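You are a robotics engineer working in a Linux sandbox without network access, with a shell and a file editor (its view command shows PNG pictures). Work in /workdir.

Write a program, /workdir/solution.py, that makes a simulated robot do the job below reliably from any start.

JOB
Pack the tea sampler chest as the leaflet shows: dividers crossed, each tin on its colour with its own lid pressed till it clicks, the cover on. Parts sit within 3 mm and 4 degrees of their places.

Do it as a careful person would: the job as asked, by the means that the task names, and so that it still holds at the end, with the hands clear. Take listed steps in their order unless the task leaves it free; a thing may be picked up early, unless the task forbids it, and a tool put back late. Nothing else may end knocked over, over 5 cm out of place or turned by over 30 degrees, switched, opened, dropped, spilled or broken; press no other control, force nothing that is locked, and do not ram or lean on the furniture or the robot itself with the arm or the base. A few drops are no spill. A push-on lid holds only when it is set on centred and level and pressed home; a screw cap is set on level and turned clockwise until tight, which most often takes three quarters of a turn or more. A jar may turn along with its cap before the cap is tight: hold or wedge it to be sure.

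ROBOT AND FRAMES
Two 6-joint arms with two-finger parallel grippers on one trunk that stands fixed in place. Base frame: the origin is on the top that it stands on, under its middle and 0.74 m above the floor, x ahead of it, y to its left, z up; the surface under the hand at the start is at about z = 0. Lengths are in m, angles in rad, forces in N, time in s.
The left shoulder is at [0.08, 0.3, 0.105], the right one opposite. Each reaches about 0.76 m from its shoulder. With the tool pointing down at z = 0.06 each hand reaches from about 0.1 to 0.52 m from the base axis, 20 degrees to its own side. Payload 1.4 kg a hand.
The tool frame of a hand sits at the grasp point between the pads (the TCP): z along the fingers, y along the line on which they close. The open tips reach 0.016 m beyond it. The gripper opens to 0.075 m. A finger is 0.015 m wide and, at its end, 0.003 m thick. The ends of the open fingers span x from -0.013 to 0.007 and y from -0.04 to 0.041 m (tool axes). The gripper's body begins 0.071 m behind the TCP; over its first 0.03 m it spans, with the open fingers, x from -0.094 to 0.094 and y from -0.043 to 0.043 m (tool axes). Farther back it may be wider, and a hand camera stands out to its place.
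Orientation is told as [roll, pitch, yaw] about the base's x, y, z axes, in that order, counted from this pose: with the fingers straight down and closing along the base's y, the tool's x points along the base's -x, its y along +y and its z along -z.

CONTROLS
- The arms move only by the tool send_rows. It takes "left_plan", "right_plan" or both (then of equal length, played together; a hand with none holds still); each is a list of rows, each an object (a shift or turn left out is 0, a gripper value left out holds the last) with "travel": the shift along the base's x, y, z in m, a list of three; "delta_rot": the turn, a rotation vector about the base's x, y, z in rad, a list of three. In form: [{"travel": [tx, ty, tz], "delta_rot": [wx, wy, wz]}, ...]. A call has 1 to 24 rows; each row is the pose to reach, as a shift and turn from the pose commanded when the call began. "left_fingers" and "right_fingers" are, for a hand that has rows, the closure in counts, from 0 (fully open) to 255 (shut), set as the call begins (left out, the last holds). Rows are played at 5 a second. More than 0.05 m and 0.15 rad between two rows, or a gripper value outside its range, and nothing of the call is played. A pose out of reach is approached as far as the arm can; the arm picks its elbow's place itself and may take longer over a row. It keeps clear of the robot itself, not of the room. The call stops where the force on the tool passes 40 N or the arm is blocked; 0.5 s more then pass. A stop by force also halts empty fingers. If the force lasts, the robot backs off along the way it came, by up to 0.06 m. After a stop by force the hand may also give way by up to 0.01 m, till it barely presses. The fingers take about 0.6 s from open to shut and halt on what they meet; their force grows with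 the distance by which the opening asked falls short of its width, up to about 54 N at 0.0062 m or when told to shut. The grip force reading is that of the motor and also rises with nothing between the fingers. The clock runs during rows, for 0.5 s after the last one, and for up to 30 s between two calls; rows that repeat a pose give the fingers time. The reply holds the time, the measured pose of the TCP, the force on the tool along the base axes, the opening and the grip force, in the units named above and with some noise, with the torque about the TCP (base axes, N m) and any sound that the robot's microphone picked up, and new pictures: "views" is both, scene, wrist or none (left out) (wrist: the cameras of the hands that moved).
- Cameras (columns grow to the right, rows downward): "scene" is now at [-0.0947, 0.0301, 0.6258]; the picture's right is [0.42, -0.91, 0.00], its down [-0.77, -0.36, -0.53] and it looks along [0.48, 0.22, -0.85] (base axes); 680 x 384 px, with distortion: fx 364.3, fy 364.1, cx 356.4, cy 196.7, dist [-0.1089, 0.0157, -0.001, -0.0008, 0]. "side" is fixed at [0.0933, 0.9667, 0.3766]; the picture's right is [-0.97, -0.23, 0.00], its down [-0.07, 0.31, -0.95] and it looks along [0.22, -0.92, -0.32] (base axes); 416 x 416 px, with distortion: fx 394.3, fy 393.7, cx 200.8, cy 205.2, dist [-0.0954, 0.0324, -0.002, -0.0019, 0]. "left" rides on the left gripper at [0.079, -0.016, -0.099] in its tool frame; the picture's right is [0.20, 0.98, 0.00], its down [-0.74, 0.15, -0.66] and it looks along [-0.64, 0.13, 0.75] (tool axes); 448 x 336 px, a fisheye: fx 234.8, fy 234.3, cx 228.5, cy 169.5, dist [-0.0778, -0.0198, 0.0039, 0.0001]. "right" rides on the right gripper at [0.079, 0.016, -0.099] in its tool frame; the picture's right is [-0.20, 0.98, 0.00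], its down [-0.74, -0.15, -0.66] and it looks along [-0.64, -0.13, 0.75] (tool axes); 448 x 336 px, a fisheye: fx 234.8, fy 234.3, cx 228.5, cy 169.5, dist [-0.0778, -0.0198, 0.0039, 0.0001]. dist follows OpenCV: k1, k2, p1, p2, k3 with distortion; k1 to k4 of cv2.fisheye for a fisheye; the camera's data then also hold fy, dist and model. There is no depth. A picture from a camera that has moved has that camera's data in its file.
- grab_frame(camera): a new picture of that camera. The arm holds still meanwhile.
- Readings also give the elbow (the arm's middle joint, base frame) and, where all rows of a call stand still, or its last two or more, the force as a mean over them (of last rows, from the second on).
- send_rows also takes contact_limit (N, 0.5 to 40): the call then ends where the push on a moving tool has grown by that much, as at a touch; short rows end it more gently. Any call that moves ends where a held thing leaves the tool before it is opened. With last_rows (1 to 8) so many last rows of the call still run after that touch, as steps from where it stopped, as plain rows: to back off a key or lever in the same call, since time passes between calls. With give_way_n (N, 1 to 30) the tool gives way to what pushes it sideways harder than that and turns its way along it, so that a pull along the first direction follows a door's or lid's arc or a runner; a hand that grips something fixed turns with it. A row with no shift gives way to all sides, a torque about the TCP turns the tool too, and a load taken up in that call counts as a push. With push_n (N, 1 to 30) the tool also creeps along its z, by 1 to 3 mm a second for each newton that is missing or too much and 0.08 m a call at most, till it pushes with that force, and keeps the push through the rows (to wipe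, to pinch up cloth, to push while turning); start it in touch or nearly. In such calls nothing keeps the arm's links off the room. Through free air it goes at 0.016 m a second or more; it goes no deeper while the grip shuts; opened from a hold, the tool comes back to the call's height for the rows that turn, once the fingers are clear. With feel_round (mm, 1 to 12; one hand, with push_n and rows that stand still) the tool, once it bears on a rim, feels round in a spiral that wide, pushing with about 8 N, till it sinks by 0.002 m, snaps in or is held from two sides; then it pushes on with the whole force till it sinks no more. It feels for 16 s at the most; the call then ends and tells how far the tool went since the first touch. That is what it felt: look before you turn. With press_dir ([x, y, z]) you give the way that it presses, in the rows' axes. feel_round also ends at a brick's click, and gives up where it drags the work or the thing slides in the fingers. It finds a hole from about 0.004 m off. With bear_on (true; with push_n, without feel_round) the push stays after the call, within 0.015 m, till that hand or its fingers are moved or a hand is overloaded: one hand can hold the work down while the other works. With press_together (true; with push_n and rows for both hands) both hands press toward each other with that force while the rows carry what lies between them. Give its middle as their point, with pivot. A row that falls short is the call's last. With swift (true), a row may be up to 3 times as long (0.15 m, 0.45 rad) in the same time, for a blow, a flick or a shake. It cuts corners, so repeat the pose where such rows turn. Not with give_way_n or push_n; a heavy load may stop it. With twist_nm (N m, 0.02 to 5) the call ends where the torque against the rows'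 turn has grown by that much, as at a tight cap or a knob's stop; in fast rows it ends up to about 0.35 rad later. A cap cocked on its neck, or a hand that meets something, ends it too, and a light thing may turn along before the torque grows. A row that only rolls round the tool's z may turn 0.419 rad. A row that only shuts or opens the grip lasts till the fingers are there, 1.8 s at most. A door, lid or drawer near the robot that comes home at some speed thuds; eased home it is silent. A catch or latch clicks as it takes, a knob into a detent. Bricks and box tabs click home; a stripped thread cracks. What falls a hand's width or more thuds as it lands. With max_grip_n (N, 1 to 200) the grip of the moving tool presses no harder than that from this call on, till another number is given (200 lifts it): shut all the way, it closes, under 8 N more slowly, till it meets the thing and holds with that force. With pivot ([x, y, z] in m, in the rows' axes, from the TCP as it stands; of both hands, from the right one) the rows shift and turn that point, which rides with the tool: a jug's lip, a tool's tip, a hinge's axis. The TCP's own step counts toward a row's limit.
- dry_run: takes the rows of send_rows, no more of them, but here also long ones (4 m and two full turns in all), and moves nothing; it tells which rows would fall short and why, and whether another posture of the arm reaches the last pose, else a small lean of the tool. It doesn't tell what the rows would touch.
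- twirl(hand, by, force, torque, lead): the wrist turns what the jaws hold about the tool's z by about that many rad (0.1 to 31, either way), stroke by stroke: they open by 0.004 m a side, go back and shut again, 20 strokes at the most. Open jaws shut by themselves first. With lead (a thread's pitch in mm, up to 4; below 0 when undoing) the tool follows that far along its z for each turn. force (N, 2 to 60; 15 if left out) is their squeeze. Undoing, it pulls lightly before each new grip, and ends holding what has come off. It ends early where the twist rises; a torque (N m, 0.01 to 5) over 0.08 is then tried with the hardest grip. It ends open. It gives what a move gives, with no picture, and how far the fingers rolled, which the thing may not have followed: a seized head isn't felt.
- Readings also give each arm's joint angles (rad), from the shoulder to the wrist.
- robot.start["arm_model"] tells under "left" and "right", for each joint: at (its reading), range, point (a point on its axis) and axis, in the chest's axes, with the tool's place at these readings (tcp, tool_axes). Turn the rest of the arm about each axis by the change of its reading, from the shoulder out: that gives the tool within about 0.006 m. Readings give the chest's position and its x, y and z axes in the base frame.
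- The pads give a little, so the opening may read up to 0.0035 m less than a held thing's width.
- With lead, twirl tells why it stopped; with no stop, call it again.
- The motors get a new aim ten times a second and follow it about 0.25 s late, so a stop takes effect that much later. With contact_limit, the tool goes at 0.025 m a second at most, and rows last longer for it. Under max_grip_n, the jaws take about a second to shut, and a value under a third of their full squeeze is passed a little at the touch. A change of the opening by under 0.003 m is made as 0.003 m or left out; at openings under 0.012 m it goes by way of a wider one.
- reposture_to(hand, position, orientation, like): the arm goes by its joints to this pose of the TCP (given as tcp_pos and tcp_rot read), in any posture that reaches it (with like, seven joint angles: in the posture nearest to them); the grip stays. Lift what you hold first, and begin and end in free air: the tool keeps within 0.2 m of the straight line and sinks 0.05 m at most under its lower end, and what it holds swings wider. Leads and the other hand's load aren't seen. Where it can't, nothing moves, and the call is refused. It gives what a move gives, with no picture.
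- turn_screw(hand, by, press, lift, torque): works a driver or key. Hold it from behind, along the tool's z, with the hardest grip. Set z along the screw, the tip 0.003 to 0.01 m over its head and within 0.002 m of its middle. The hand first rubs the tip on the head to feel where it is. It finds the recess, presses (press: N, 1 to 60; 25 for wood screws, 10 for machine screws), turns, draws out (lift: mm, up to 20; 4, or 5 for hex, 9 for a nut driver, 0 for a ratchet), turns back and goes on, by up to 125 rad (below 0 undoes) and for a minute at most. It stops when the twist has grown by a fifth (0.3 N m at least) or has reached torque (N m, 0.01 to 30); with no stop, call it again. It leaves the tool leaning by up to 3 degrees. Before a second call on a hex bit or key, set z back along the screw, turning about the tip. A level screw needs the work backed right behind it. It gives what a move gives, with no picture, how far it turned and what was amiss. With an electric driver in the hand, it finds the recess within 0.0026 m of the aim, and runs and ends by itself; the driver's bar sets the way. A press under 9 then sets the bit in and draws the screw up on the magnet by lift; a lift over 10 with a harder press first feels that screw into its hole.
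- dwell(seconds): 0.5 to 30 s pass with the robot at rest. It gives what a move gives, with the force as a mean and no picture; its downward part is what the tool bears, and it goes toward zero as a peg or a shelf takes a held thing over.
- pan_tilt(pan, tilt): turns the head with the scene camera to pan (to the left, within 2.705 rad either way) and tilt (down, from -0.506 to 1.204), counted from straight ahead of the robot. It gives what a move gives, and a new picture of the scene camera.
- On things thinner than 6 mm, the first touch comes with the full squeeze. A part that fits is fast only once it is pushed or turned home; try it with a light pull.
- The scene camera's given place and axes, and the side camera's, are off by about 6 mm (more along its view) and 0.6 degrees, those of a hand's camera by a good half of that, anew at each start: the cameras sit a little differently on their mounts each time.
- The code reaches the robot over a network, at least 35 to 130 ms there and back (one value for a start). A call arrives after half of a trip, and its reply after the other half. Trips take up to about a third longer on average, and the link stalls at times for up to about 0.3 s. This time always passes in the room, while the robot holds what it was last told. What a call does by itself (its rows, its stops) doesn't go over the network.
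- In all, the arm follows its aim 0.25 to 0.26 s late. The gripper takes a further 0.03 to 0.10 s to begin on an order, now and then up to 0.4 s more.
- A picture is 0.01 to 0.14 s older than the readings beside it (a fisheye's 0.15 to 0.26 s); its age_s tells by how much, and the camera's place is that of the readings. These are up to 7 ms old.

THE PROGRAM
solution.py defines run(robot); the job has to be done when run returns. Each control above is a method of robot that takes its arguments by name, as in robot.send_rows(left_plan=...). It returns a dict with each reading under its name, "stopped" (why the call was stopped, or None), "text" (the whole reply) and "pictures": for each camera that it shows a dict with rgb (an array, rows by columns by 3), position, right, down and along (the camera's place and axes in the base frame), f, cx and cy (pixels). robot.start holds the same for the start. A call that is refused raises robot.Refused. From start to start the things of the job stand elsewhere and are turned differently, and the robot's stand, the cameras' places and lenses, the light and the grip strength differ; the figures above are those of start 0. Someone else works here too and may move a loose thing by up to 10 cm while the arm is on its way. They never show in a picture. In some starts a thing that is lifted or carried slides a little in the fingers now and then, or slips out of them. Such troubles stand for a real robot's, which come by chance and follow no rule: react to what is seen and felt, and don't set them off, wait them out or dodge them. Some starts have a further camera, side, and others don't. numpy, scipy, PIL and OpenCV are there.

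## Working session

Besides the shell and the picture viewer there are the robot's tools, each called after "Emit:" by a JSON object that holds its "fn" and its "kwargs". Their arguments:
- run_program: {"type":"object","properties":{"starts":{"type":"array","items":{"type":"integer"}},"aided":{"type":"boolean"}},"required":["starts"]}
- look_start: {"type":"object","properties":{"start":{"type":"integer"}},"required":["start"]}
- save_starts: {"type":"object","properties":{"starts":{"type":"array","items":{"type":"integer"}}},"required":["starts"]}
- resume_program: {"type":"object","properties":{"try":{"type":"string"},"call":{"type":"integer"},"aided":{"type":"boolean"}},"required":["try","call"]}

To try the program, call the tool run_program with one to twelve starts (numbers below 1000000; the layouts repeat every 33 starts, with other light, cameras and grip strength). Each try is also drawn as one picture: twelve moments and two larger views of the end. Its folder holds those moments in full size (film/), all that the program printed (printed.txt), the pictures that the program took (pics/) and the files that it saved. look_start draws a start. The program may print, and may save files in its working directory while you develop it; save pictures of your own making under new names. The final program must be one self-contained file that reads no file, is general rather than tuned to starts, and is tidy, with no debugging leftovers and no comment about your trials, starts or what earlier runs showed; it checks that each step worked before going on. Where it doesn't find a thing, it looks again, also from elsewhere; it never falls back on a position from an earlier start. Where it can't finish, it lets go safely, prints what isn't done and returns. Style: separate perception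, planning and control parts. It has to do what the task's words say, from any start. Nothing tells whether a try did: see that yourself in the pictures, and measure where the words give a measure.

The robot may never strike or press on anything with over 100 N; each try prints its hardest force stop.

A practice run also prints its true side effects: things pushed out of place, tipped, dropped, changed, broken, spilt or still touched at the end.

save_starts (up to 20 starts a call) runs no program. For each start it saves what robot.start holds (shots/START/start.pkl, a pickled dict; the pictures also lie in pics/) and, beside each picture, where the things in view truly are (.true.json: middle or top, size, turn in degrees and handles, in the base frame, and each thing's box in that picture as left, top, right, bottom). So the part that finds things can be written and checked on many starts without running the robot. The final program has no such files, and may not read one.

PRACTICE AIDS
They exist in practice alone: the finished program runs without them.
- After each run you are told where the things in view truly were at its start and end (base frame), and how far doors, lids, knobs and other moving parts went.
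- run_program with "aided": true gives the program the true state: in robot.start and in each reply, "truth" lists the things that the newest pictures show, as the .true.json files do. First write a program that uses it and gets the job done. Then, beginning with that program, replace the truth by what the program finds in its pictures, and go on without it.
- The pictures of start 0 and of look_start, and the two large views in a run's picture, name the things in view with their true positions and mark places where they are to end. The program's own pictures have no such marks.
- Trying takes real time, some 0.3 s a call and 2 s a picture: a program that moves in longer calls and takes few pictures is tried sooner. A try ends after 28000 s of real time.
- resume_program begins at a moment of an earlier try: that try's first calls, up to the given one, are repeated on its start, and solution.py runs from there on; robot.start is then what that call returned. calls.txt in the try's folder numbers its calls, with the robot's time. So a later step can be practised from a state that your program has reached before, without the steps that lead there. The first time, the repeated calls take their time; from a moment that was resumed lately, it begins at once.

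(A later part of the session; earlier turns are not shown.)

Emit:
{"fn": "run_program", "kwargs": {"starts": [63,2,3,5,6,7], "aided": true}}

```text
start 63: the program ran to its end; ended at 565 s after 392 calls; force stops 0; side effects: none; picture: runs/019_start63/film.png
truly, at the start (base frame, m): sampler chest middle [0.31, 0.046, 0.021], turned -88.0 degrees; dark divider middle [0.202, 0.259, 0.025], turned -74.0 degrees; pale divider middle [0.252, 0.273, 0.025], turned -74.0 degrees; red tea tin middle [0.425, -0.125, 0.029], turned -147.0 degrees; yellow tea tin middle [0.292, -0.315, 0.029], turned -3.0 degrees; green tea tin middle [0.505, -0.311, 0.029], turned -154.0 degrees; blue tea tin middle [0.312, -0.113, 0.029], turned -140.0 degrees; chest cover middle [0.424, 0.252, 0.035], turned -86.0 degrees; red tin lid middle [0.207, -0.21, 0.008], turned 150.0 degrees; yellow tin lid middle [0.455, 0.094, 0.008], turned 119.0 degrees; green tin lid middle [0.144, 0.083, 0.008], turned -87.0 degrees; blue tin lid middle [0.092, -0.087, 0.008], turned -158.0 degrees; divider block middle [0.227, 0.266, 0.01], turned -74.0 degrees; leaflet middle [0.637, 0.123, 0.133], turned -96.0 degrees
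truly, at the end (base frame, m): sampler chest middle [0.31, 0.046, 0.021], turned -88.0 degrees; dark divider middle [0.31, 0.046, 0.025], turned -88.0 degrees; pale divider middle [0.31, 0.046, 0.025], turned 2.0 degrees; red tea tin middle [0.339, 0.079, 0.037], turned -116.0 degrees; yellow tea tin middle [0.341, 0.013, 0.037], turned 73.0 degrees; green tea tin middle [0.277, 0.078, 0.037], turned -122.0 degrees; blue tea tin middle [0.28, 0.012, 0.037], turned -123.0 degrees; chest cover middle [0.31, 0.046, 0.065], turned -88.0 degrees; red tin lid middle [0.339, 0.079, 0.063], turned -164.0 degrees; yellow tin lid middle [0.341, 0.013, 0.063], turned 106.0 degrees; green tin lid middle [0.277, 0.078, 0.063], turned -70.0 degrees; blue tin lid middle [0.28, 0.012, 0.063], turned -96.0 degrees; divider block middle [0.222, 0.265, 0.01], turned -74.0 degrees
The yellow lid: the yellow lid is not to be seen on its tin.
calls 392 looks 138 cpu 41 t 564.8

start 2: the program ran to its end; ended at 419 s after 313 calls; force stops 0; side effects: none; picture: runs/019_start2/film.png
truly, at the start (base frame, m): sampler chest middle [0.317, 0.031, 0.021], turned -89.0 degrees; dark divider middle [0.196, 0.234, 0.025], turned -113.0 degrees; pale divider middle [0.244, 0.214, 0.025], turned -113.0 degrees; red tea tin middle [0.428, -0.176, 0.029], turned -4.0 degrees; yellow tea tin middle [0.25, -0.129, 0.029], turned 175.0 degrees; green tea tin middle [0.151, 0.034, 0.029], turned 106.0 degrees; blue tea tin middle [0.44, 0.009, 0.029], turned -172.0 degrees; chest cover middle [0.388, 0.257, 0.035], turned -81.0 degrees; red tin lid middle [0.451, 0.114, 0.008], turned 31.0 degrees; yellow tin lid middle [0.352, -0.101, 0.008], turned -94.0 degrees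; green tin lid middle [0.107, -0.162, 0.008], turned -44.0 degrees; blue tin lid middle [0.45, -0.075, 0.008], turned -107.0 degrees; divider block middle [0.22, 0.224, 0.01], turned -113.0 degrees; leaflet middle [0.622, 0.097, 0.133], turned -96.0 degrees
truly, at the end (base frame, m): sampler chest middle [0.317, 0.031, 0.021], turned -89.0 degrees; dark divider middle [0.316, 0.031, 0.025], turned -89.0 degrees; pale divider middle [0.317, 0.031, 0.025], turned 1.0 degrees; red tea tin middle [0.348, 0.064, 0.037], turned 57.0 degrees; yellow tea tin middle [0.348, -0.001, 0.037], turned 161.0 degrees; green tea tin middle [0.286, 0.064, 0.037], turned 168.0 degrees; blue tea tin middle [0.287, -0.002, 0.037], turned 175.0 degrees; chest cover middle [0.388, 0.257, 0.035], turned -81.0 degrees; red tin lid middle [0.348, 0.064, 0.063], turned 18.0 degrees; yellow tin lid middle [0.348, -0.001, 0.064], turned -106.0 degrees; green tin lid middle [0.107, -0.162, 0.008], turned -44.0 degrees; blue tin lid middle [0.45, -0.075, 0.008], turned -107.0 degrees; divider block middle [0.219, 0.224, 0.01], turned -113.0 degrees
The red lid: the red lid is not to be seen on its tin.
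The red lid: the red lid is not to be seen on its tin.
The red lid: the red lid is not to be seen on its tin.
The yellow lid: the yellow lid is not to be seen on its tin.
The yellow lid: the yellow lid is not to be seen on its tin.
The yellow lid: the yellow lid is not to be seen on its tin.
The yellow lid: the yellow lid is not to be seen on its tin.
The yellow lid: the yellow lid is not to be seen on its tin.
The yellow lid: the yellow lid is not to be seen on its tin.
The yellow lid: the yellow lid is not to be seen on its tin.
Not done: the yellow lid.
Not done: the green lid.
Not done: the blue lid.
Not done: the cover.
calls 313 looks 111 cpu 38 t 418.8

start 3: the program ran to its end; ended at 659 s after 467 calls; force stops 0; side effects: none; picture: runs/019_start3/film.png
truly, at the start (base frame, m): sampler chest middle [0.333, -0.156, 0.021], turned -110.0 degrees; dark divider middle [0.138, 0.009, 0.025], turned -100.0 degrees; pale divider middle [0.189, -0.001, 0.025], turned -100.0 degrees; red tea tin middle [0.154, -0.15, 0.029], turned -18.0 degrees; yellow tea tin middle [0.166, -0.239, 0.029], turned 105.0 degrees; green tea tin middle [0.261, -0.351, 0.029], turned 143.0 degrees; blue tea tin middle [0.386, -0.438, 0.029], turned -3.0 degrees; chest cover middle [0.399, 0.091, 0.035], turned -89.0 degrees; red tin lid middle [0.454, -0.308, 0.008], turned 166.0 degrees; yellow tin lid middle [0.371, -0.532, 0.008], turned 92.0 degrees; green tin lid middle [0.066, -0.51, 0.008], turned 155.0 degrees; blue tin lid middle [0.28, -0.446, 0.008], turned 75.0 degrees; leaflet middle [0.62, -0.15, 0.133], turned -91.0 degrees; divider block middle [0.163, 0.004, 0.01], turned -100.0 degrees
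truly, at the end (base frame, m): sampler chest middle [0.333, -0.156, 0.021], turned -110.0 degrees; dark divider middle [0.333, -0.156, 0.025], turned -110.0 degrees; pale divider middle [0.333, -0.156, 0.025], turned 160.0 degrees; red tea tin middle [0.374, -0.135, 0.037], turned -36.0 degrees; yellow tea tin middle [0.352, -0.197, 0.037], turned 177.0 degrees; green tea tin middle [0.314, -0.116, 0.037], turned 154.0 degrees; blue tea tin middle [0.292, -0.176, 0.037], turned 39.0 degrees; chest cover middle [0.399, 0.091, 0.035], turned -89.0 degrees; red tin lid middle [0.374, -0.135, 0.063], turned -150.0 degrees; yellow tin lid middle [0.352, -0.197, 0.063], turned 149.0 degrees; green tin lid middle [0.314, -0.116, 0.063], turned -117.0 degrees; blue tin lid middle [0.292, -0.176, 0.064], turned 132.0 degrees; divider block middle [0.165, 0.003, 0.01], turned -101.0 degrees; leaflet middle [0.62, -0.15, 0.133], turned -91.0 degrees
The red lid: stopped in row 6 (right hand): the held thing left the tool; the commanded pose is now the measured one.
The red tin: it cannot be brought to its seat.
The green tin: it cannot be brought to its seat.
Freeing the right hand: the right arm has no free way.
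Freeing the right hand: the right arm has no free way.
Freeing the right hand: the right arm has no free way.
The green tin: the right arm has no free way.
Freeing the right hand: the right arm has no free way.
Freeing the right hand: the right arm has no free way.
Freeing the right hand: the right arm has no free way.
The green tin: the right arm has no free way.
Freeing the right hand: the right arm has no free way.
Freeing the right hand: the right arm has no free way.
Freeing the right hand: the right arm has no free way.
The green tin: the right arm has no free way.
Freeing the right hand: the right arm has no free way.
Freeing the right hand: the right arm has no free way.
Freeing the right hand: the right arm has no free way.
The green tin: the right arm has no free way.
Freeing the right hand: the right arm has no free way.
Freeing the right hand: the right arm has no free way.
Freeing the right hand: the right arm has no free way.
The green tin: the right arm has no free way.
Freeing the right hand: the right arm has no free way.
Freeing the right hand: the right arm has no free way.
Freeing the right hand: the right arm has no free way.
recent call last):
  File "solution.py", line 1749, in run
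    try: _run(Recorder(robot))
         ~~~~^^^^^^^^^^^^^^^^^
  File "solution.py", line 1681, in run
    Packer(robot).run()
    ~~~~~~~~~~~~~~~~~^^
  File "solution.py", line 1675, in run
    self.rest(arm)
    ~~~~~~~~~^^^^^
  File "solution.py", line 1462, in rest
    self.travel(arm, arm.kinematics.forward(REST[arm.side]))
    ~~~~~~~~~~~^^^^^^^^^^^^^^^^^^^^^^^^^^^^^^^^^^^^^^^^^^^^^
  File "solution.py", line 1457, in travel
    raise Setback(f"the {arm.side} arm has no free way")
<run_path>.Setback: the right arm has no free way

calls 467 looks 168 cpu 78 t 659.0

start 5: the program ran to its end; ended at 499 s after 353 calls; force stops 0; side effects: none; picture: runs/019_start5/film.png
truly, at the start (base frame, m): sampler chest middle [0.308, 0.068, 0.021], turned -78.0 degrees; dark divider middle [0.21, 0.237, 0.025], turned -60.0 degrees; pale divider middle [0.255, 0.263, 0.025], turned -60.0 degrees; red tea tin middle [0.301, -0.081, 0.029], turned 43.0 degrees; yellow tea tin middle [0.472, 0.085, 0.029], turned 47.0 degrees; green tea tin middle [0.324, -0.199, 0.029], turned 112.0 degrees; blue tea tin middle [0.095, -0.125, 0.029], turned 88.0 degrees; chest cover middle [0.405, 0.308, 0.035], turned 102.0 degrees; red tin lid middle [0.406, -0.156, 0.008], turned -82.0 degrees; yellow tin lid middle [0.168, 0.073, 0.008], turned 157.0 degrees; green tin lid middle [0.234, -0.178, 0.008], turned 99.0 degrees; blue tin lid middle [0.191, -0.349, 0.008], turned 164.0 degrees; divider block middle [0.232, 0.25, 0.01], turned -60.0 degrees; leaflet middle [0.629, 0.044, 0.133], turned -88.0 degrees
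truly, at the end (base frame, m): sampler chest middle [0.308, 0.068, 0.021], turned -78.0 degrees; dark divider middle [0.308, 0.068, 0.025], turned -78.0 degrees; pale divider middle [0.309, 0.068, 0.025], turned 12.0 degrees; red tea tin middle [0.331, 0.107, 0.037], turned 56.0 degrees; yellow tea tin middle [0.344, 0.044, 0.037], turned 12.0 degrees; green tea tin middle [0.27, 0.094, 0.037], turned 137.0 degrees; blue tea tin middle [0.285, 0.03, 0.037], turned 97.0 degrees; chest cover middle [0.405, 0.308, 0.035], turned 102.0 degrees; red tin lid middle [0.331, 0.107, 0.063], turned -44.0 degrees; yellow tin lid middle [0.344, 0.044, 0.063], turned 135.0 degrees; green tin lid middle [0.27, 0.094, 0.063], turned 107.0 degrees; blue tin lid middle [0.284, 0.03, 0.064], turned -142.0 degrees; divider block middle [0.23, 0.249, 0.01], turned -60.0 degrees; leaflet middle [0.629, 0.044, 0.133], turned -88.0 degrees
The yellow lid: the yellow lid is not to be seen on its tin.
The yellow lid: the yellow lid is not to be seen on its tin.
The red tin: it cannot be brought to its seat.
Freeing the left hand: the left arm has no free way.
Freeing the left hand: the left arm has no free way.
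Freeing the left hand: the left arm has no free way.
The red tin: no arm can move it.
Freeing the left hand: the left arm has no free way.
Freeing the left hand: the left arm has no free way.
Freeing the left hand: the left arm has no free way.
The red tin: no arm can move it.
Freeing the left hand: the left arm has no free way.
Freeing the left hand: the left arm has no free way.
Freeing the left hand: the left arm has no free way.
The red tin: no arm can move it.
Freeing the left hand: the left arm has no free way.
Freeing the left hand: the left arm has no free way.
Freeing the left hand: the left arm has no free way.
The red tin: no arm can move it.
Freeing the left hand: the left arm has no free way.
Freeing the left hand: the left arm has no free way.
Freeing the left hand: the left arm has no free way.
The red tin: no arm can move it.
Freeing the left hand: the left arm has no free way.
Freeing the left hand: the left arm has no free way.
Freeing the left hand: the left arm has no free way.
 recent call last):
  File "solution.py", line 1749, in run
    try: _run(Recorder(robot))
         ~~~~^^^^^^^^^^^^^^^^^
  File "solution.py", line 1681, in run
    Packer(robot).run()
    ~~~~~~~~~~~~~~~~~^^
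  File "solution.py", line 1675, in run
    self.rest(arm)
    ~~~~~~~~~^^^^^
  File "solution.py", line 1462, in rest
    self.travel(arm, arm.kinematics.forward(REST[arm.side]))
    ~~~~~~~~~~~^^^^^^^^^^^^^^^^^^^^^^^^^^^^^^^^^^^^^^^^^^^^^
  File "solution.py", line 1457, in travel
    raise Setback(f"the {arm.side} arm has no free way")
<run_path>.Setback: the left arm has no free way

calls 353 looks 124 cpu 72 t 499.2

start 6: the program ran to its end; ended at 589 s after 393 calls; force stops 0; side effects: green tin is still touched; green tin lid is still touched; picture: runs/019_start6/film.png
truly, at the start (base frame, m): sampler chest middle [0.208, 0.174, 0.021], turned -92.0 degrees; dark divider middle [0.199, 0.363, 0.025], turned -115.0 degrees; pale divider middle [0.246, 0.341, 0.025], turned -115.0 degrees; red tea tin middle [0.276, -0.008, 0.029], turned -101.0 degrees; yellow tea tin middle [0.29, -0.19, 0.029], turned 180.0 degrees; green tea tin middle [0.372, -0.034, 0.029], turned 86.0 degrees; blue tea tin middle [0.176, -0.16, 0.029], turned 107.0 degrees; chest cover middle [0.387, 0.386, 0.035], turned -86.0 degrees; red tin lid middle [0.386, 0.156, 0.008], turned 73.0 degrees; yellow tin lid middle [0.136, 0.024, 0.008], turned -4.0 degrees; green tin lid middle [0.412, -0.166, 0.008], turned -30.0 degrees; blue tin lid middle [0.384, 0.048, 0.008], turned 115.0 degrees; divider block middle [0.222, 0.352, 0.01], turned -115.0 degrees; leaflet middle [0.587, 0.18, 0.133], turned -91.0 degrees
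truly, at the end (base frame, m): sampler chest middle [0.208, 0.174, 0.021], turned -92.0 degrees; dark divider middle [0.208, 0.174, 0.025], turned 88.0 degrees; pale divider middle [0.208, 0.174, 0.025], turned 178.0 degrees; red tea tin middle [0.243, 0.207, 0.037], turned -60.0 degrees; yellow tea tin middle [0.239, 0.139, 0.037], turned -149.0 degrees; green tea tin middle [0.178, 0.209, 0.111], turned 129.0 degrees; blue tea tin middle [0.175, 0.143, 0.037], turned 135.0 degrees; chest cover middle [0.387, 0.386, 0.035], turned -86.0 degrees; red tin lid middle [0.243, 0.207, 0.063], turned 53.0 degrees; yellow tin lid middle [0.239, 0.139, 0.063], turned 23.0 degrees; green tin lid middle [0.178, 0.209, 0.137], turned -2.0 degrees; blue tin lid middle [0.175, 0.143, 0.064], turned 112.0 degrees; divider block middle [0.218, 0.353, 0.01], turned -114.0 degrees; leaflet middle [0.587, 0.18, 0.133], turned -91.0 degrees
The yellow tin: it cannot be brought to its seat.
The green tin: it cannot be brought to its seat.
Freeing the left hand: the left arm has no free way.
Freeing the left hand: the left arm has no free way.
Freeing the left hand: the left arm has no free way.
The red tin: the left arm has no free way.
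Freeing the left hand: the left arm has no free way.
Freeing the left hand: the left arm has no free way.
Freeing the left hand: the left arm has no free way.
The red tin: the left arm has no free way.
Freeing the left hand: the left arm has no free way.
Freeing the left hand: the left arm has no free way.
Freeing the left hand: the left arm has no free way.
The red tin: the left arm has no free way.
Freeing the left hand: the left arm has no free way.
Freeing the left hand: the left arm has no free way.
Freeing the left hand: the left arm has no free way.
The red tin: the left arm has no free way.
Freeing the left hand: the left arm has no free way.
Freeing the left hand: the left arm has no free way.
Freeing the left hand: the left arm has no free way.
The red tin: the left arm has no free way.
Freeing the left hand: the left arm has no free way.
Freeing the left hand: the left arm has no free way.
Freeing the left hand: the left arm has no free way.
The red tin: the left arm has no free way.
Freeing the left hand: the left arm has no free way.
Freeing the left hand: the left arm has no free way.
Freeing the left hand: the left arm has no free way.
The red tin: the left arm has no free way.
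Freeing the left hand: the left arm has no free way.
Freeing the left hand: the left arm has no free way.
Freeing the left hand: the left arm has no free way.
 recent call last):
  File "solution.py", line 1749, in run
    try: _run(Recorder(robot))
         ~~~~^^^^^^^^^^^^^^^^^
  File "solution.py", line 1681, in run
    Packer(robot).run()
    ~~~~~~~~~~~~~~~~~^^
  File "solution.py", line 1675, in run
    self.rest(arm)
    ~~~~~~~~~^^^^^
  File "solution.py", line 1462, in rest
    self.travel(arm, arm.kinematics.forward(REST[arm.side]))
    ~~~~~~~~~~~^^^^^^^^^^^^^^^^^^^^^^^^^^^^^^^^^^^^^^^^^^^^^
  File "solution.py", line 1457, in travel
    raise Setback(f"the {arm.side} arm has no free way")
<run_path>.Setback: the left arm has no free way

calls 393 looks 140 cpu 69 t 588.5

start 7: the program ran to its end; ended at 601 s after 397 calls; force stops 0; side effects: none; picture: runs/019_start7/film.png
truly, at the start (base frame, m): sampler chest middle [0.328, 0.217, 0.021], turned -6.0 degrees; dark divider middle [0.159, 0.408, 0.025], turned -104.0 degrees; pale divider middle [0.209, 0.395, 0.025], turned -104.0 degrees; red tea tin middle [0.538, -0.073, 0.029], turned -53.0 degrees; yellow tea tin middle [0.136, 0.217, 0.029], turned 36.0 degrees; green tea tin middle [0.384, -0.165, 0.029], turned 143.0 degrees; blue tea tin middle [0.273, -0.235, 0.029], turned 41.0 degrees; chest cover middle [0.339, 0.422, 0.035], turned -79.0 degrees; red tin lid middle [0.123, 0.084, 0.008], turned -123.0 degrees; yellow tin lid middle [0.126, -0.038, 0.008], turned 150.0 degrees; green tin lid middle [0.254, -0.091, 0.008], turned -89.0 degrees; blue tin lid middle [0.41, 0.006, 0.008], turned 63.0 degrees; leaflet middle [0.562, 0.283, 0.133], turned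 -87.0 degrees; divider block middle [0.184, 0.401, 0.01], turned -104.0 degrees
truly, at the end (base frame, m): sampler chest middle [0.328, 0.217, 0.021], turned -6.0 degrees; dark divider middle [0.328, 0.216, 0.025], turned 174.0 degrees; pale divider middle [0.328, 0.217, 0.025], turned 83.0 degrees; red tea tin middle [0.298, 0.249, 0.037], turned 0.0 degrees; yellow tea tin middle [0.364, 0.244, 0.037], turned 60.0 degrees; green tea tin middle [0.292, 0.189, 0.037], turned -163.0 degrees; blue tea tin middle [0.357, 0.181, 0.037], turned 78.0 degrees; chest cover middle [0.328, 0.216, 0.065], turned 173.0 degrees; red tin lid middle [0.298, 0.249, 0.063], turned -96.0 degrees; yellow tin lid middle [0.364, 0.244, 0.063], turned -96.0 degrees; green tin lid middle [0.292, 0.189, 0.063], turned -79.0 degrees; blue tin lid middle [0.357, 0.181, 0.063], turned 57.0 degrees; divider block middle [0.184, 0.401, 0.01], turned -103.0 degrees
The red lid: stopped in row 9 (left hand): the held thing left the tool; the commanded pose is now the measured one.
calls 397 looks 138 cpu 41 t 600.6
```

```bash
cd /workdir; wc -l src/*.py tools/*.py; ls runs | tail -12; cat src/g_task.py
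```

```text
   237 src/a_geometry.py
   210 src/b_models.py
   369 src/c_vision.py
   214 src/d_world.py
   238 src/e_planning.py
   122 src/f_control.py
   291 src/g_task.py
     9 tools/build.py
    70 tools/devlog.py
    38 tools/dv.py
     6 tools/ed.py
    69 tools/exlib.py
    55 tools/geom.py
    12 tools/look.py
    14 tools/mont.py
     5 tools/resume.py
  1746 tools/sol.py
    11 tools/tab.py
    51 tools/vis.py
     6 tools/zoom.py
  3773 total
015_start1
015_start30
016_start30
017_start30
018_start1
018_start30
019_start2
019_start3
019_start5
019_start6
019_start63
019_start7
# ======================================================================================
# Control: the job
# ======================================================================================

HEAD_AT_WORK = (0.1, 0.98)
# Places to look from: an arm, its angles, and the head's pan and tilt.
LOOKOUTS = [("right", REST["right"], HEAD_AT_WORK),
            ("right", (0.6, -0.3, 0.25, -0.45, 0, 0), (-0.45, 1.1)),
            ("left", (-0.3, -0.5, 0.5, -0.3, 0, 1.7), (0.6, 1.1)),
            ("right", (0.0, -0.5, 0.5, -0.3, 0, -1.7), (-0.8, 1.1)),
            ("right", (0.8, -0.4, 0.4, -0.3, 0, 1.3), (0.0, 1.2)),
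            ("left", (-0.8, -0.4, 0.4, -0.3, 0, -1.3), (0.3, 0.8))]
NUDGES = np.array([(0, 0), (0, 0), (1, 0), (-1, 0), (0, 1), (0, -1)]) * MM
FINE, FAIR, TRIES = 2.0 * MM, 2.6 * MM, 8


class Packer:
    """Does the leaflet's steps one by one, and checks each of them in the pictures."""

    def __init__(self, robot):
        self.robot, self.world = robot, World(robot.start)
        self.planner = Planner(self.world)
        self.arms = {side: Arm(robot, self.world, side) for side in SIDES}
        self.steps = packing_order(self.world.things)
        self.slots = {thing: Body("slot", (), thing.pose, thing.parent) for thing, _ in self.steps if thing.kind is DIVIDER}
        self.tolerance = {thing: FINE if thing.kind is TIN else FAIR for thing, _ in self.steps}
        self.clicked, self.head = set(), None

    # ---- Looking ----

    def see(self, reply, cameras):
        """Takes in a reply's pictures; returns the view of the last one."""
        for camera in cameras:
            view = self.world.observe(camera, reply["pictures"][camera])
            self.world.search(view, self.world.missing())
        return view

    def look(self, arm, scene=False):
        return self.see(arm.wait(views="both" if scene else "wrist"), ["scene"] * scene + [arm.side])

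    def aim_head(self, direction):
        reply = self.robot.pan_tilt(pan=direction[0], tilt=direction[1])
        self.head = direction
        self.world.follow(reply)
        self.see(reply, ["scene"])

    def survey(self, wanted):
        """Looks from one place after another until the wanted things are found."""
        for side, angles, direction in LOOKOUTS:
            arm = self.use(side)
            self.travel(arm, arm.kinematics.forward(angles), None if self.world.held(side) else OPEN_WIDTH)
            self.aim_head(direction)
            if self.world.misses(wanted) and angles[5]:
                self.look(arm)
            say('  survey', [thing.name for thing in self.world.missing()])  # DEV
            if not self.world.misses(wanted):
                break
        if self.head != HEAD_AT_WORK:
            self.aim_head(HEAD_AT_WORK)

    # ---- Moving ----

    def travel(self, arm, goal, width=None):
        route = self.planner.route(arm.side, goal, max(arm.limb.width, width or 0))
        if route is None or not arm.reaches(route):
            self.planner.avoid(arm.side, goal)
            raise Setback(f"the {arm.side} arm has no free way")
        arm.follow(route, **({} if width is None else arm.fingers(width)))

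    def rest(self, arm):
        if not arm.limb.rests():
            self.travel(arm, arm.kinematics.forward(REST[arm.side]))

    def use(self, side):
        """The arm on one side, once the other one is out of its way."""
        for other in SIDES.keys() - {side}:
            self.rest(self.arms[other])
        return self.arms[side]

    def rise(self, arm):
        """Lifts the hand straight up, clear of the things."""
        load = self.world.held(arm.side)
        lowest = carry(arm.pose(), PAD[:3, 3])[2] if load is None else load.world()[2, 3]
        for height in np.arange(TRAVEL_HEIGHT - lowest, 0.005, -0.015):
            if self.planner.room(arm.side, raised(arm.pose(), height)) > 0.02:
                return arm.line(raised(arm.pose(), height), 0.012, free=False)

    # ---- Taking and putting ----

    def take(self, arm, thing, plan):
        """Picks a thing up; returns False if it is no longer where the plan expected it."""
        goal = thing.world() @ plan.hold
        self.travel(arm, raised(goal, plan.rise), open_width(thing))
        for scene, height, step in ((True, thing.kind.grip_depth + 0.012, 0.02), (False, MM, 0.008)):
            self.look(arm, scene)
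            before, goal = goal, thing.world() @ plan.hold
            if (thing.lost or norm(difference(goal, before)[:3]) > 0.015 or self.planner.room(arm.side, goal) < 0.02
                    or self.planner.gaps(arm.side, goal, arm.limb.width, thing).min() < -MM):
                self.rise(arm)
                return False
            descent = straight(arm.pose(), raised(goal, height), step)
            if scene and not arm.reaches(descent + [goal]):
                self.planner.avoid(arm.side, goal)
                raise Setback(f"the {arm.side} arm cannot get down to it")
            arm.follow(descent, free=scene)
        if self.look(arm).refutes(thing) or norm(difference(thing.world() @ plan.hold, arm.pose())[:3]) > 8 * MM:
            raise Setback("the fingers did not get round it")
        arm.home(thing.world() @ plan.hold, PAD[:3, 3], 1.4 * MM)
        say('  grip miss', difference(thing.world() @ plan.hold, arm.pose()) / [MM, MM, MM, DEG, DEG, DEG])  # DEV
        arm.wait(4, **arm.fingers(0))
        if not arm.grips(thing):
            arm.wait(3, **arm.fingers(open_width(thing)))
            self.planner.avoid(arm.side, goal)
            raise Setback("the fingers did not close on it")
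        self.world.grasp(thing, arm.side, plan.hold)
        arm.line(raised(arm.pose(), plan.rise), 0.012, free=False)
        self.check_load(arm, thing)
        return True

    def check_load(self, arm, thing, scene=False):
        """Sees how the thing lies in the fingers."""
        view = self.look(arm, scene or thing.kind is COVER)
        if view.doubts(thing):
            self.world.refit(view, thing, loose(6, 6, 6, 4, 8, 4))
        if arm.limb.width < 0.3 * thing.kind.grip_width:
            raise Setback("it is not in the hand")

    def put(self, arm, thing, seat):
        """Brings the held thing to a seat and lets it go there."""
        target, arm.heard = self.bring(arm, thing, seat), ""
        if seat.parent is not None and not any(self.insert(arm, thing, target, nudge) for nudge in NUDGES):
            self.planner.avoid(arm.side, carrying(thing, target, 0))
            raise Setback("it does not go in")
        if seat.parent is None or thing.kind is TIN:
            self.set_down(arm, thing, target, 0.7 * MM if seat.parent else 4 * MM)
        if thing.kind is LID and "snap" in arm.heard:
            self.clicked.add(thing)
        say('  down', offset(thing, target) / [MM, MM, MM, DEG, DEG, DEG])  # DEV
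        arm.wait()
        self.world.release(thing, target)
        arm.wait(3, **arm.fingers(release_width(thing)))
        arm.line(raised(arm.pose(), thing.kind.grip_depth + 0.025), 0.01, free=False)
        self.look(arm, scene=thing.kind is COVER)
        say('  left', offset(thing, target) / [MM, MM, MM, DEG, DEG, DEG], thing.lost)  # DEV

    def bring(self, arm, thing, seat):
        """Carries the held thing over a seat, and follows the seat if that has been moved."""
        base = [other for other in self.world.things.values() if other.parent is None and seat.rides_on(other)]
        for _ in range(4):
            if self.world.misses(base):
                self.survey(base)
            station = self.planner.station(arm.side, thing, seat.world(), inverse(thing.pose), release_width(thing))
            if np.isinf(station.cost) or self.world.misses(base):
                break
            target = Body("target", (), turn(2, station.turn), seat)
            self.travel(self.use(arm.side), carrying(thing, target, station.rise))
            self.check_load(arm, thing, scene=True)
            if norm(offset(thing, target)[:2]) < 0.025 and not self.world.misses(base):
                return target
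        raise Setback("it cannot be brought to its seat")

    def insert(self, arm, thing, target, nudge):
        """Aims the held thing just over its seat and lowers it; returns False if it snags."""
        kind, aim = thing.kind, Body("aim", (), shift(*nudge), target)
        arm.line(carrying(thing, aim, kind.entry + 9 * MM))
        self.check_load(arm, thing)
        for attempt in range(4):
            arm.home(carrying(thing, aim, kind.entry + 3 * MM), thing.pose[:3, 3], kind.play)
            before = offset(thing, aim)
            self.check_load(arm, thing)
            say('  aim', before[:3] / MM, offset(thing, aim) / [MM, MM, MM, DEG, DEG, DEG])  # DEV
            if norm(offset(thing, aim)[:2]) < kind.play * (1.4 + 0.3 * attempt):
                break
        for height in (kind.entry - 8 * MM, 4 * MM if kind is TIN else -3 * MM):
            arm.line(raised(arm.pose(), height - offset(thing, aim)[2]), 4 * MM, free=False)
            say('  lower', round(height / MM), offset(thing, aim) / [MM, MM, MM, DEG, DEG, DEG])  # DEV
            if offset(thing, aim)[2] > max(height, -MM) + 4 * MM:
                arm.line(raised(arm.pose(), kind.entry + 9 * MM - offset(thing, aim)[2]), 8 * MM, free=False)
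                return False
        return True

    def set_down(self, arm, thing, target, tolerance):
        """Lowers the held thing on to a flat seat, anew until a picture shows it on the spot."""
        if offset(thing, target)[2] > 0.01:
            arm.line(carrying(thing, target, 8 * MM))
            self.check_load(arm, thing)
        for attempt in range(4):
            arm.home(carrying(thing, target, 0), thing.pose[:3, 3], tolerance, free=False)
            before = offset(thing, target)
            self.check_load(arm, thing)
            say('  set', before[:3] / MM, offset(thing, target) / [MM, MM, MM, DEG, DEG, DEG])  # DEV
            if norm(offset(thing, target)[:2]) < tolerance * (1.3 + 0.2 * attempt):
                break

    def press(self, lid):
        """Presses a lid that lies on its tin, harder and harder, until it clicks."""
        plan, tips = self.planner.pressing(lid), np.array([1.5, 0, 15.5]) * MM
        if plan.side is None:
            raise Setback(f"no arm can press the {lid.name}")
        arm = self.use(plan.side)
        self.travel(arm, raised(lid.world() @ plan.hold, plan.rise), 0.0)
        if not self.look(arm).confirms(lid):
            raise Setback(f"the {lid.name} is not to be seen on its tin")
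        arm.home(raised(lid.world() @ plan.hold, 4 * MM), tips, 1.0 * MM)
        arm.line(raised(lid.world() @ plan.hold, -2 * MM), 2.1 * MM, free=False)
        arm.heard, asked, felt = "", 4.0, 0.0
        while "snap" not in arm.heard and felt < 33 and asked < 55:
            asked += 4
            felt = arm.push(tips, asked)
            say('  push', asked, LOG['calls'][-1][2][arm.side + '_ft_force'], carry(inverse(lid.world()) @ arm.pose(), tips) / MM)  # DEV
        if "snap" in arm.heard:
            self.clicked.add(lid)
        arm.push(tips, 0.0)
        arm.line(raised(arm.pose(), plan.rise), 0.01, free=False)
        self.world.unsettle(lid, loose(1, 1))
        self.look(arm)
        say('  pressed', lid in self.clicked, offset(lid.parent, dict(self.steps)[lid.parent])[:3] / MM, lid.pose[:3, 3] / MM)  # DEV

    # ---- The job ----

    def seated(self, thing, seat):
        return thing.parent is seat.parent and not thing.lost and norm(offset(thing, seat)[:3]) < self.tolerance[thing]

    def undone(self):
        return [(thing, seat) for thing, seat in self.steps
                if not self.seated(thing, seat) or (thing.kind is LID and thing not in self.clicked)]

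    def do_step(self, thing, seat):
        needed = [other for other in self.world.things.values() if thing.rides_on(other) or seat.rides_on(other)]
        if self.world.misses(needed):
            self.survey(needed)
            if thing.lost and thing.parent is not None:
                self.world.lose(thing)
            if self.world.misses(needed):
                raise Setback("it is not to be found")
        elif self.seated(thing, seat):
            self.press(thing)
        else:
            plan, target = self.planner.transfer(thing, seat)
            if plan.side is None:
                raise Setback("no arm can move it")
            say(thing.name, plan.side, round(180 - lean_of(plan.hold) / DEG), round(plan.cost, 1), target.name)  # DEV
            arm = self.use(plan.side)
            if self.take(arm, thing, plan):
                self.put(arm, thing, target)

    def free_hand(self, arm):
        """Lifts a hand clear and sets what it holds aside."""
        thing = self.world.held(arm.side)
        if thing is not None and arm.limb.width < 0.3 * thing.kind.grip_width:
            self.world.lose(thing)
        self.rise(arm)
        thing = self.world.held(arm.side)
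        if thing is not None:
            spots = [self.slots[thing]] if thing in self.slots else self.planner.free_spots(thing)
            self.put(arm, thing, self.planner.reachable(arm.side, thing, spots))

    def recover(self):
        for arm in self.arms.values():
            for _ in range(3):
                try:
                    self.free_hand(arm)
                    break
                except Setback as setback:
                    print(f"Freeing the {arm.side} hand: {setback}.")

    def run(self):
        self.see(self.robot.start, ["scene"])
        self.survey(self.world.things.values())
        tries = dict.fromkeys(self.world.things.values(), 0)
        while self.undone():
            thing, seat = self.undone()[0]
            tries[thing] += 1
            if tries[thing] > TRIES:
                break
            try:
                self.do_step(thing, seat)
            except Setback as setback:
                print(f"The {thing.name}: {setback}.")
                say('SETBACK', thing.name, setback)  # DEV
                self.recover()
            if self.seated(thing, seat) or tries[thing] > 3:
                self.tolerance[thing] = FAIR
        for arm in self.arms.values():
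            self.rest(arm)
        for thing, _ in self.undone():
            print(f"Not done: the {thing.name}.")


def run(robot):
    Packer(robot).run()
```

```bash
cd /workdir; cat src/d_world.py
```

```text
# ======================================================================================
# Perception: the state of the robot and the things
# ======================================================================================

class Limb:
    """One arm as a chain of nodes. Each joint has an unknown zero, which the pictures correct,
    and those that bear no weight have some play, which trails the way that they last moved."""

    PLAY = np.array([2.9, 0, 0, 0, 1.5, 1.5]) * 1e-3

    def __init__(self, side, belief):
        self.side, self.belief, self.kinematics = side, belief, Kinematics(side)
        self.zeros, self.links, parent = [], [], None
        for offset, axis, solids in zip(self.kinematics.links, Kinematics.AXES, link_solids()):
            self.zeros.append(Body("zero", (), offset, parent))
            parent = Body("link", solids, None, self.zeros[-1])
            self.links.append(parent)
            belief.reset(self.zeros[-1], 0.025 * np.eye(6)[3 + axis])
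        mount = camera_mount(side)
        self.tool = Body("palm", palm_solids(mount), self.kinematics.flange, parent)
        self.fingers = [Body("finger", finger_solids(sign), None, self.tool) for sign in (1, -1)]
        seat = Body("seat", (), shift(*mount[:3, 3]), self.tool)
        self.camera = Body("camera", (), rigid(mount[:3, :3]), seat)
        belief.reset(seat, loose(3, 3, 3, 0.35, 0.35, 0.35))
        self.read, self.command, self.slack, self.width = None, None, np.zeros(6), OPEN_WIDTH

    def follow(self, reading):
        """Takes over a reading; the farther the arm has moved, the less certain its zeros are."""
        self.read_pose = rigid(Rotation.from_euler("xyz", reading[self.side + "_tcp_rot"]).as_matrix(),
                               reading[self.side + "_tcp_pos"]) @ TOOL_DOWN
        joints, sign = reading[self.side + "_joint angles"], SIDES[self.side]
        angles = np.array([-sign * joints[0], joints[1], joints[3] - np.pi / 2, joints[4] - np.pi / 2,
                           sign * (joints[5] - np.pi / 2), sign * joints[6]])
        solved = self.kinematics.solve(self.read_pose)
        if solved is not None and np.abs(solved - angles).max() < 0.01:
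            angles = solved
        if self.read is None:
            self.read = self.command = angles
        slack = np.clip(self.slack - (angles - self.read), -self.PLAY, self.PLAY)
        doubts = 0.25 * np.abs(slack - self.slack) + min(0.004, 0.012 * norm(angles - self.read))
        self.read, self.slack, self.width = angles, slack, reading[self.side + "_width"]
        for zero, link, axis, angle, doubt in zip(self.zeros, self.links, Kinematics.AXES, angles + slack, doubts):
            link.pose = turn(axis, angle)
            self.belief.blur(zero, np.full(6, doubt))
        for finger, sign in zip(self.fingers, (1, -1)):
            finger.pose = shift(0, sign * self.width / 2)

    def offsets(self):
        return np.array([rotvec(zero.pose)[axis] for zero, axis in zip(self.zeros, Kinematics.AXES)])

    def angles(self):
        """The best estimate of the true joint angles."""
        return self.read + self.slack + self.offsets()

    def rests(self):
        return np.abs(self.angles() - REST[self.side]).max() < 0.1

    def bodies(self):
        return self.links[:4] + [self.tool] + self.fingers


@dataclass
class View:
    """A picture, the camera that took it, and how well each thing fitted."""
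    picture: Picture
    camera: Body
    fits: dict = field(default_factory=dict)

    def confirms(self, thing):
        return self.fits.get(thing, Fit()).accepted

    def doubts(self, thing):
        fit = self.fits.get(thing, Fit())
        return fit.expected >= 20 and not fit.accepted

    def refutes(self, thing):
        fit = self.fits.get(thing, Fit())
        return fit.expected >= 50 and fit.share < 0.35


class World:
    """All that is believed about the robot and the things, and how pictures correct it."""

    def __init__(self, reading):
        self.belief = Belief()
        self.limbs = {side: Limb(side, self.belief) for side in SIDES}
        self.mast = Body("mast", mast_solids())
        self.head_camera = Body("head camera", (), None, Body("head"))
        self.belief.reset(self.head_camera, loose(6, 6, 10, 0.6, 0.6, 0.6))
        self.things = make_things()
        self.follow(reading)

    def follow(self, reading):
        for limb in self.limbs.values():
            limb.follow(reading)

    def known(self):
        return [thing for thing in self.things.values() if thing.known]

    def missing(self):
        return [thing for thing in self.things.values() if thing.parent is None and (thing.lost or not thing.known)]

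    def misses(self, things):
        return any(thing.lost or not thing.known for thing in things)

    def bodies(self):
        return self.known() + [self.mast] + [body for limb in self.limbs.values() for body in limb.bodies()]

    def held(self, side):
        return next((thing for thing in self.things.values() if thing.parent is self.limbs[side].tool), None)

    def load(self, thing):
        """The thing and all that rides on it."""
        return [other for other in self.things.values() if other.rides_on(thing)]

    def put(self, thing, parent, pose, spread):
        """Gives a thing a new parent and pose, with the uncertainty that its kind allows."""
        thing.parent, thing.pose, thing.known, thing.lost = parent, pose, True, False
        self.belief.reset(thing, spread * [1, 1, 1, 1, 1, thing.kind.period > 0])

    def grasp(self, thing, side, hold):
        """The fingers have closed on a thing, and have centred it between them."""
        tool = self.limbs[side].tool
        pose = inverse(tool.world()) @ thing.world()
        self.put(thing, tool, shift(y=-(pose @ hold)[1, 3]) @ pose, loose(1, 1, 0.7, 1, 1, 1))

    def release(self, thing, target):
        """A thing is let go at a target, on which it comes to rest level."""
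        pose, support = inverse(target.world()) @ thing.world(), target.parent.parent
        if thing.kind is DIVIDER:
            pose, spread = np.eye(4), loose(2, 0.4, 0, 1, 0, 0.4) * (support.kind is BLOCK)
        elif thing.kind is LID and support is not None:
            pose, spread = np.eye(4), loose(0, 0, 0.7, 0.5, 0.5)
            self.unsettle(support, loose(1, 1))
        else:
            pose, spread = upright(*pose[:2, 3], 0, yaw_of(pose)), loose(1, 1, 0, 0, 0, 1)
        self.put(thing, support, target.parent.pose @ target.pose @ pose, spread)

    def lose(self, thing):
        """A thing has left its support or the hand, and has to be found again."""
        thing.attach(None)
        thing.known = False
        self.belief.reset(thing)

    def observe(self, name, shot):
        """Fits all that is known to a picture, the most telling things first."""
        view = View(Picture(shot), self.limbs[name].camera if name in SIDES else self.head_camera)
        bodies, eye = self.bodies(), view.picture.pose[:3, 3]
        if name not in SIDES:
            self.head_camera.parent.pose = view.picture.pose
            self.belief.blur(self.head_camera, loose(0.5, 0.5, 0.5, 0.05, 0.05, 0.05))
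        elif self.held(name) is None and self.limbs[name].width > 0.02:
            fit_edges(view.picture, view.camera, bodies, self.limbs[name].fingers, self.belief)
        lidded = [thing.parent for thing in self.known() if thing.kind is LID]
        things = [thing for thing in self.known() if thing in self.belief.poses() and thing not in lidded
                  and (thing.kind is not LEAFLET or name not in SIDES)]
        things.sort(key=lambda thing: norm(thing.world()[:3, 3] - eye) / thing.size)
        for thing in things:
            self.unsettle(thing, loose(0.3, 0.3, 0.1, 0.1, 0.1, 0.15))
            view.fits[thing] = fit_edges(view.picture, view.camera, bodies, [thing], self.belief, thing.kind.plain)
        for thing in things:
            if view.doubts(thing):
                self.refit(view, thing, loose(3, 3, 2, 2, 2, 2))
            thing.lost = view.refutes(thing) or (thing.lost and not view.confirms(thing))
        return view

    def unsettle(self, thing, spread):
        """Allows that a thing has shifted by so much; a lid on a tin shifts with the tin."""
        on_tin = isinstance(thing.parent, Thing) and thing.parent.kind is TIN
        self.belief.blur(thing.parent if on_tin else thing, spread)

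    def refit(self, view, thing, spread):
        """Fits a thing again that may have shifted by so much."""
        before = self.belief.covariance
        self.unsettle(thing, spread)
        view.fits[thing] = fit_edges(view.picture, view.camera, self.bodies(), [thing], self.belief)
        if not view.confirms(thing):
            self.belief.covariance = before
        return view.confirms(thing)

    def search(self, view, things):
        """Looks all over a picture for things that stand on the table."""
        table = TableMap(view.picture, view.camera) if things else None
        for thing in things:
            parts = self.load(thing)
            others = [body for body in self.bodies() if body not in parts]
            pose = self._identify(view, table, thing, parts, others)
            if pose is not None:
                self.put(thing, None, pose, loose(10, 10, 0, 0, 0, 4))
                for part in parts:
                    part.lost = False
                    if not part.known:
                        self.put(part, part.parent, part.pose, loose(2, 0.4, 0, 1, 0, 0.4))
                view.fits[thing] = fit_edges(view.picture, view.camera, self.bodies(), parts, self.belief, 0.4)

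    def _identify(self, view, table, thing, parts, others):
        """The candidate pose whose edges fit best, if any fits."""
        before, best, least = thing.pose, None, 0.0
        for score, pose in table.candidates(thing, parts, others)[:3]:
            for quarter in (0, 1) if thing.kind is COVER else (0,):
                thing.pose, trial = pose @ turn(2, quarter * np.pi / 2), Belief()
                scale = max(1.0, thing.size / 0.12)
                trial.reset(thing, loose(5 * scale, 5 * scale, 0, 0, 0, 6 * (thing.kind.period > 0)))
                fit = fit_edges(view.picture, view.camera, others + parts, parts, trial, 0.45)
                middle = carry(thing.pose, [thing.middle])
                free = all(other.gap(middle)[0] > 0.015 for other in others if other in self.things.values())
                merit = (score + 0.5) * fit.share * min(1.0, fit.found / 50)
                self.note = getattr(self, 'note', []) + [(thing.name, score, fit, merit, thing.pose, free)]  # DEV
                if fit.accepted and free and merit > max(least, 0.55):
                    best, least = thing.pose, merit
        thing.pose = before
        return best
```

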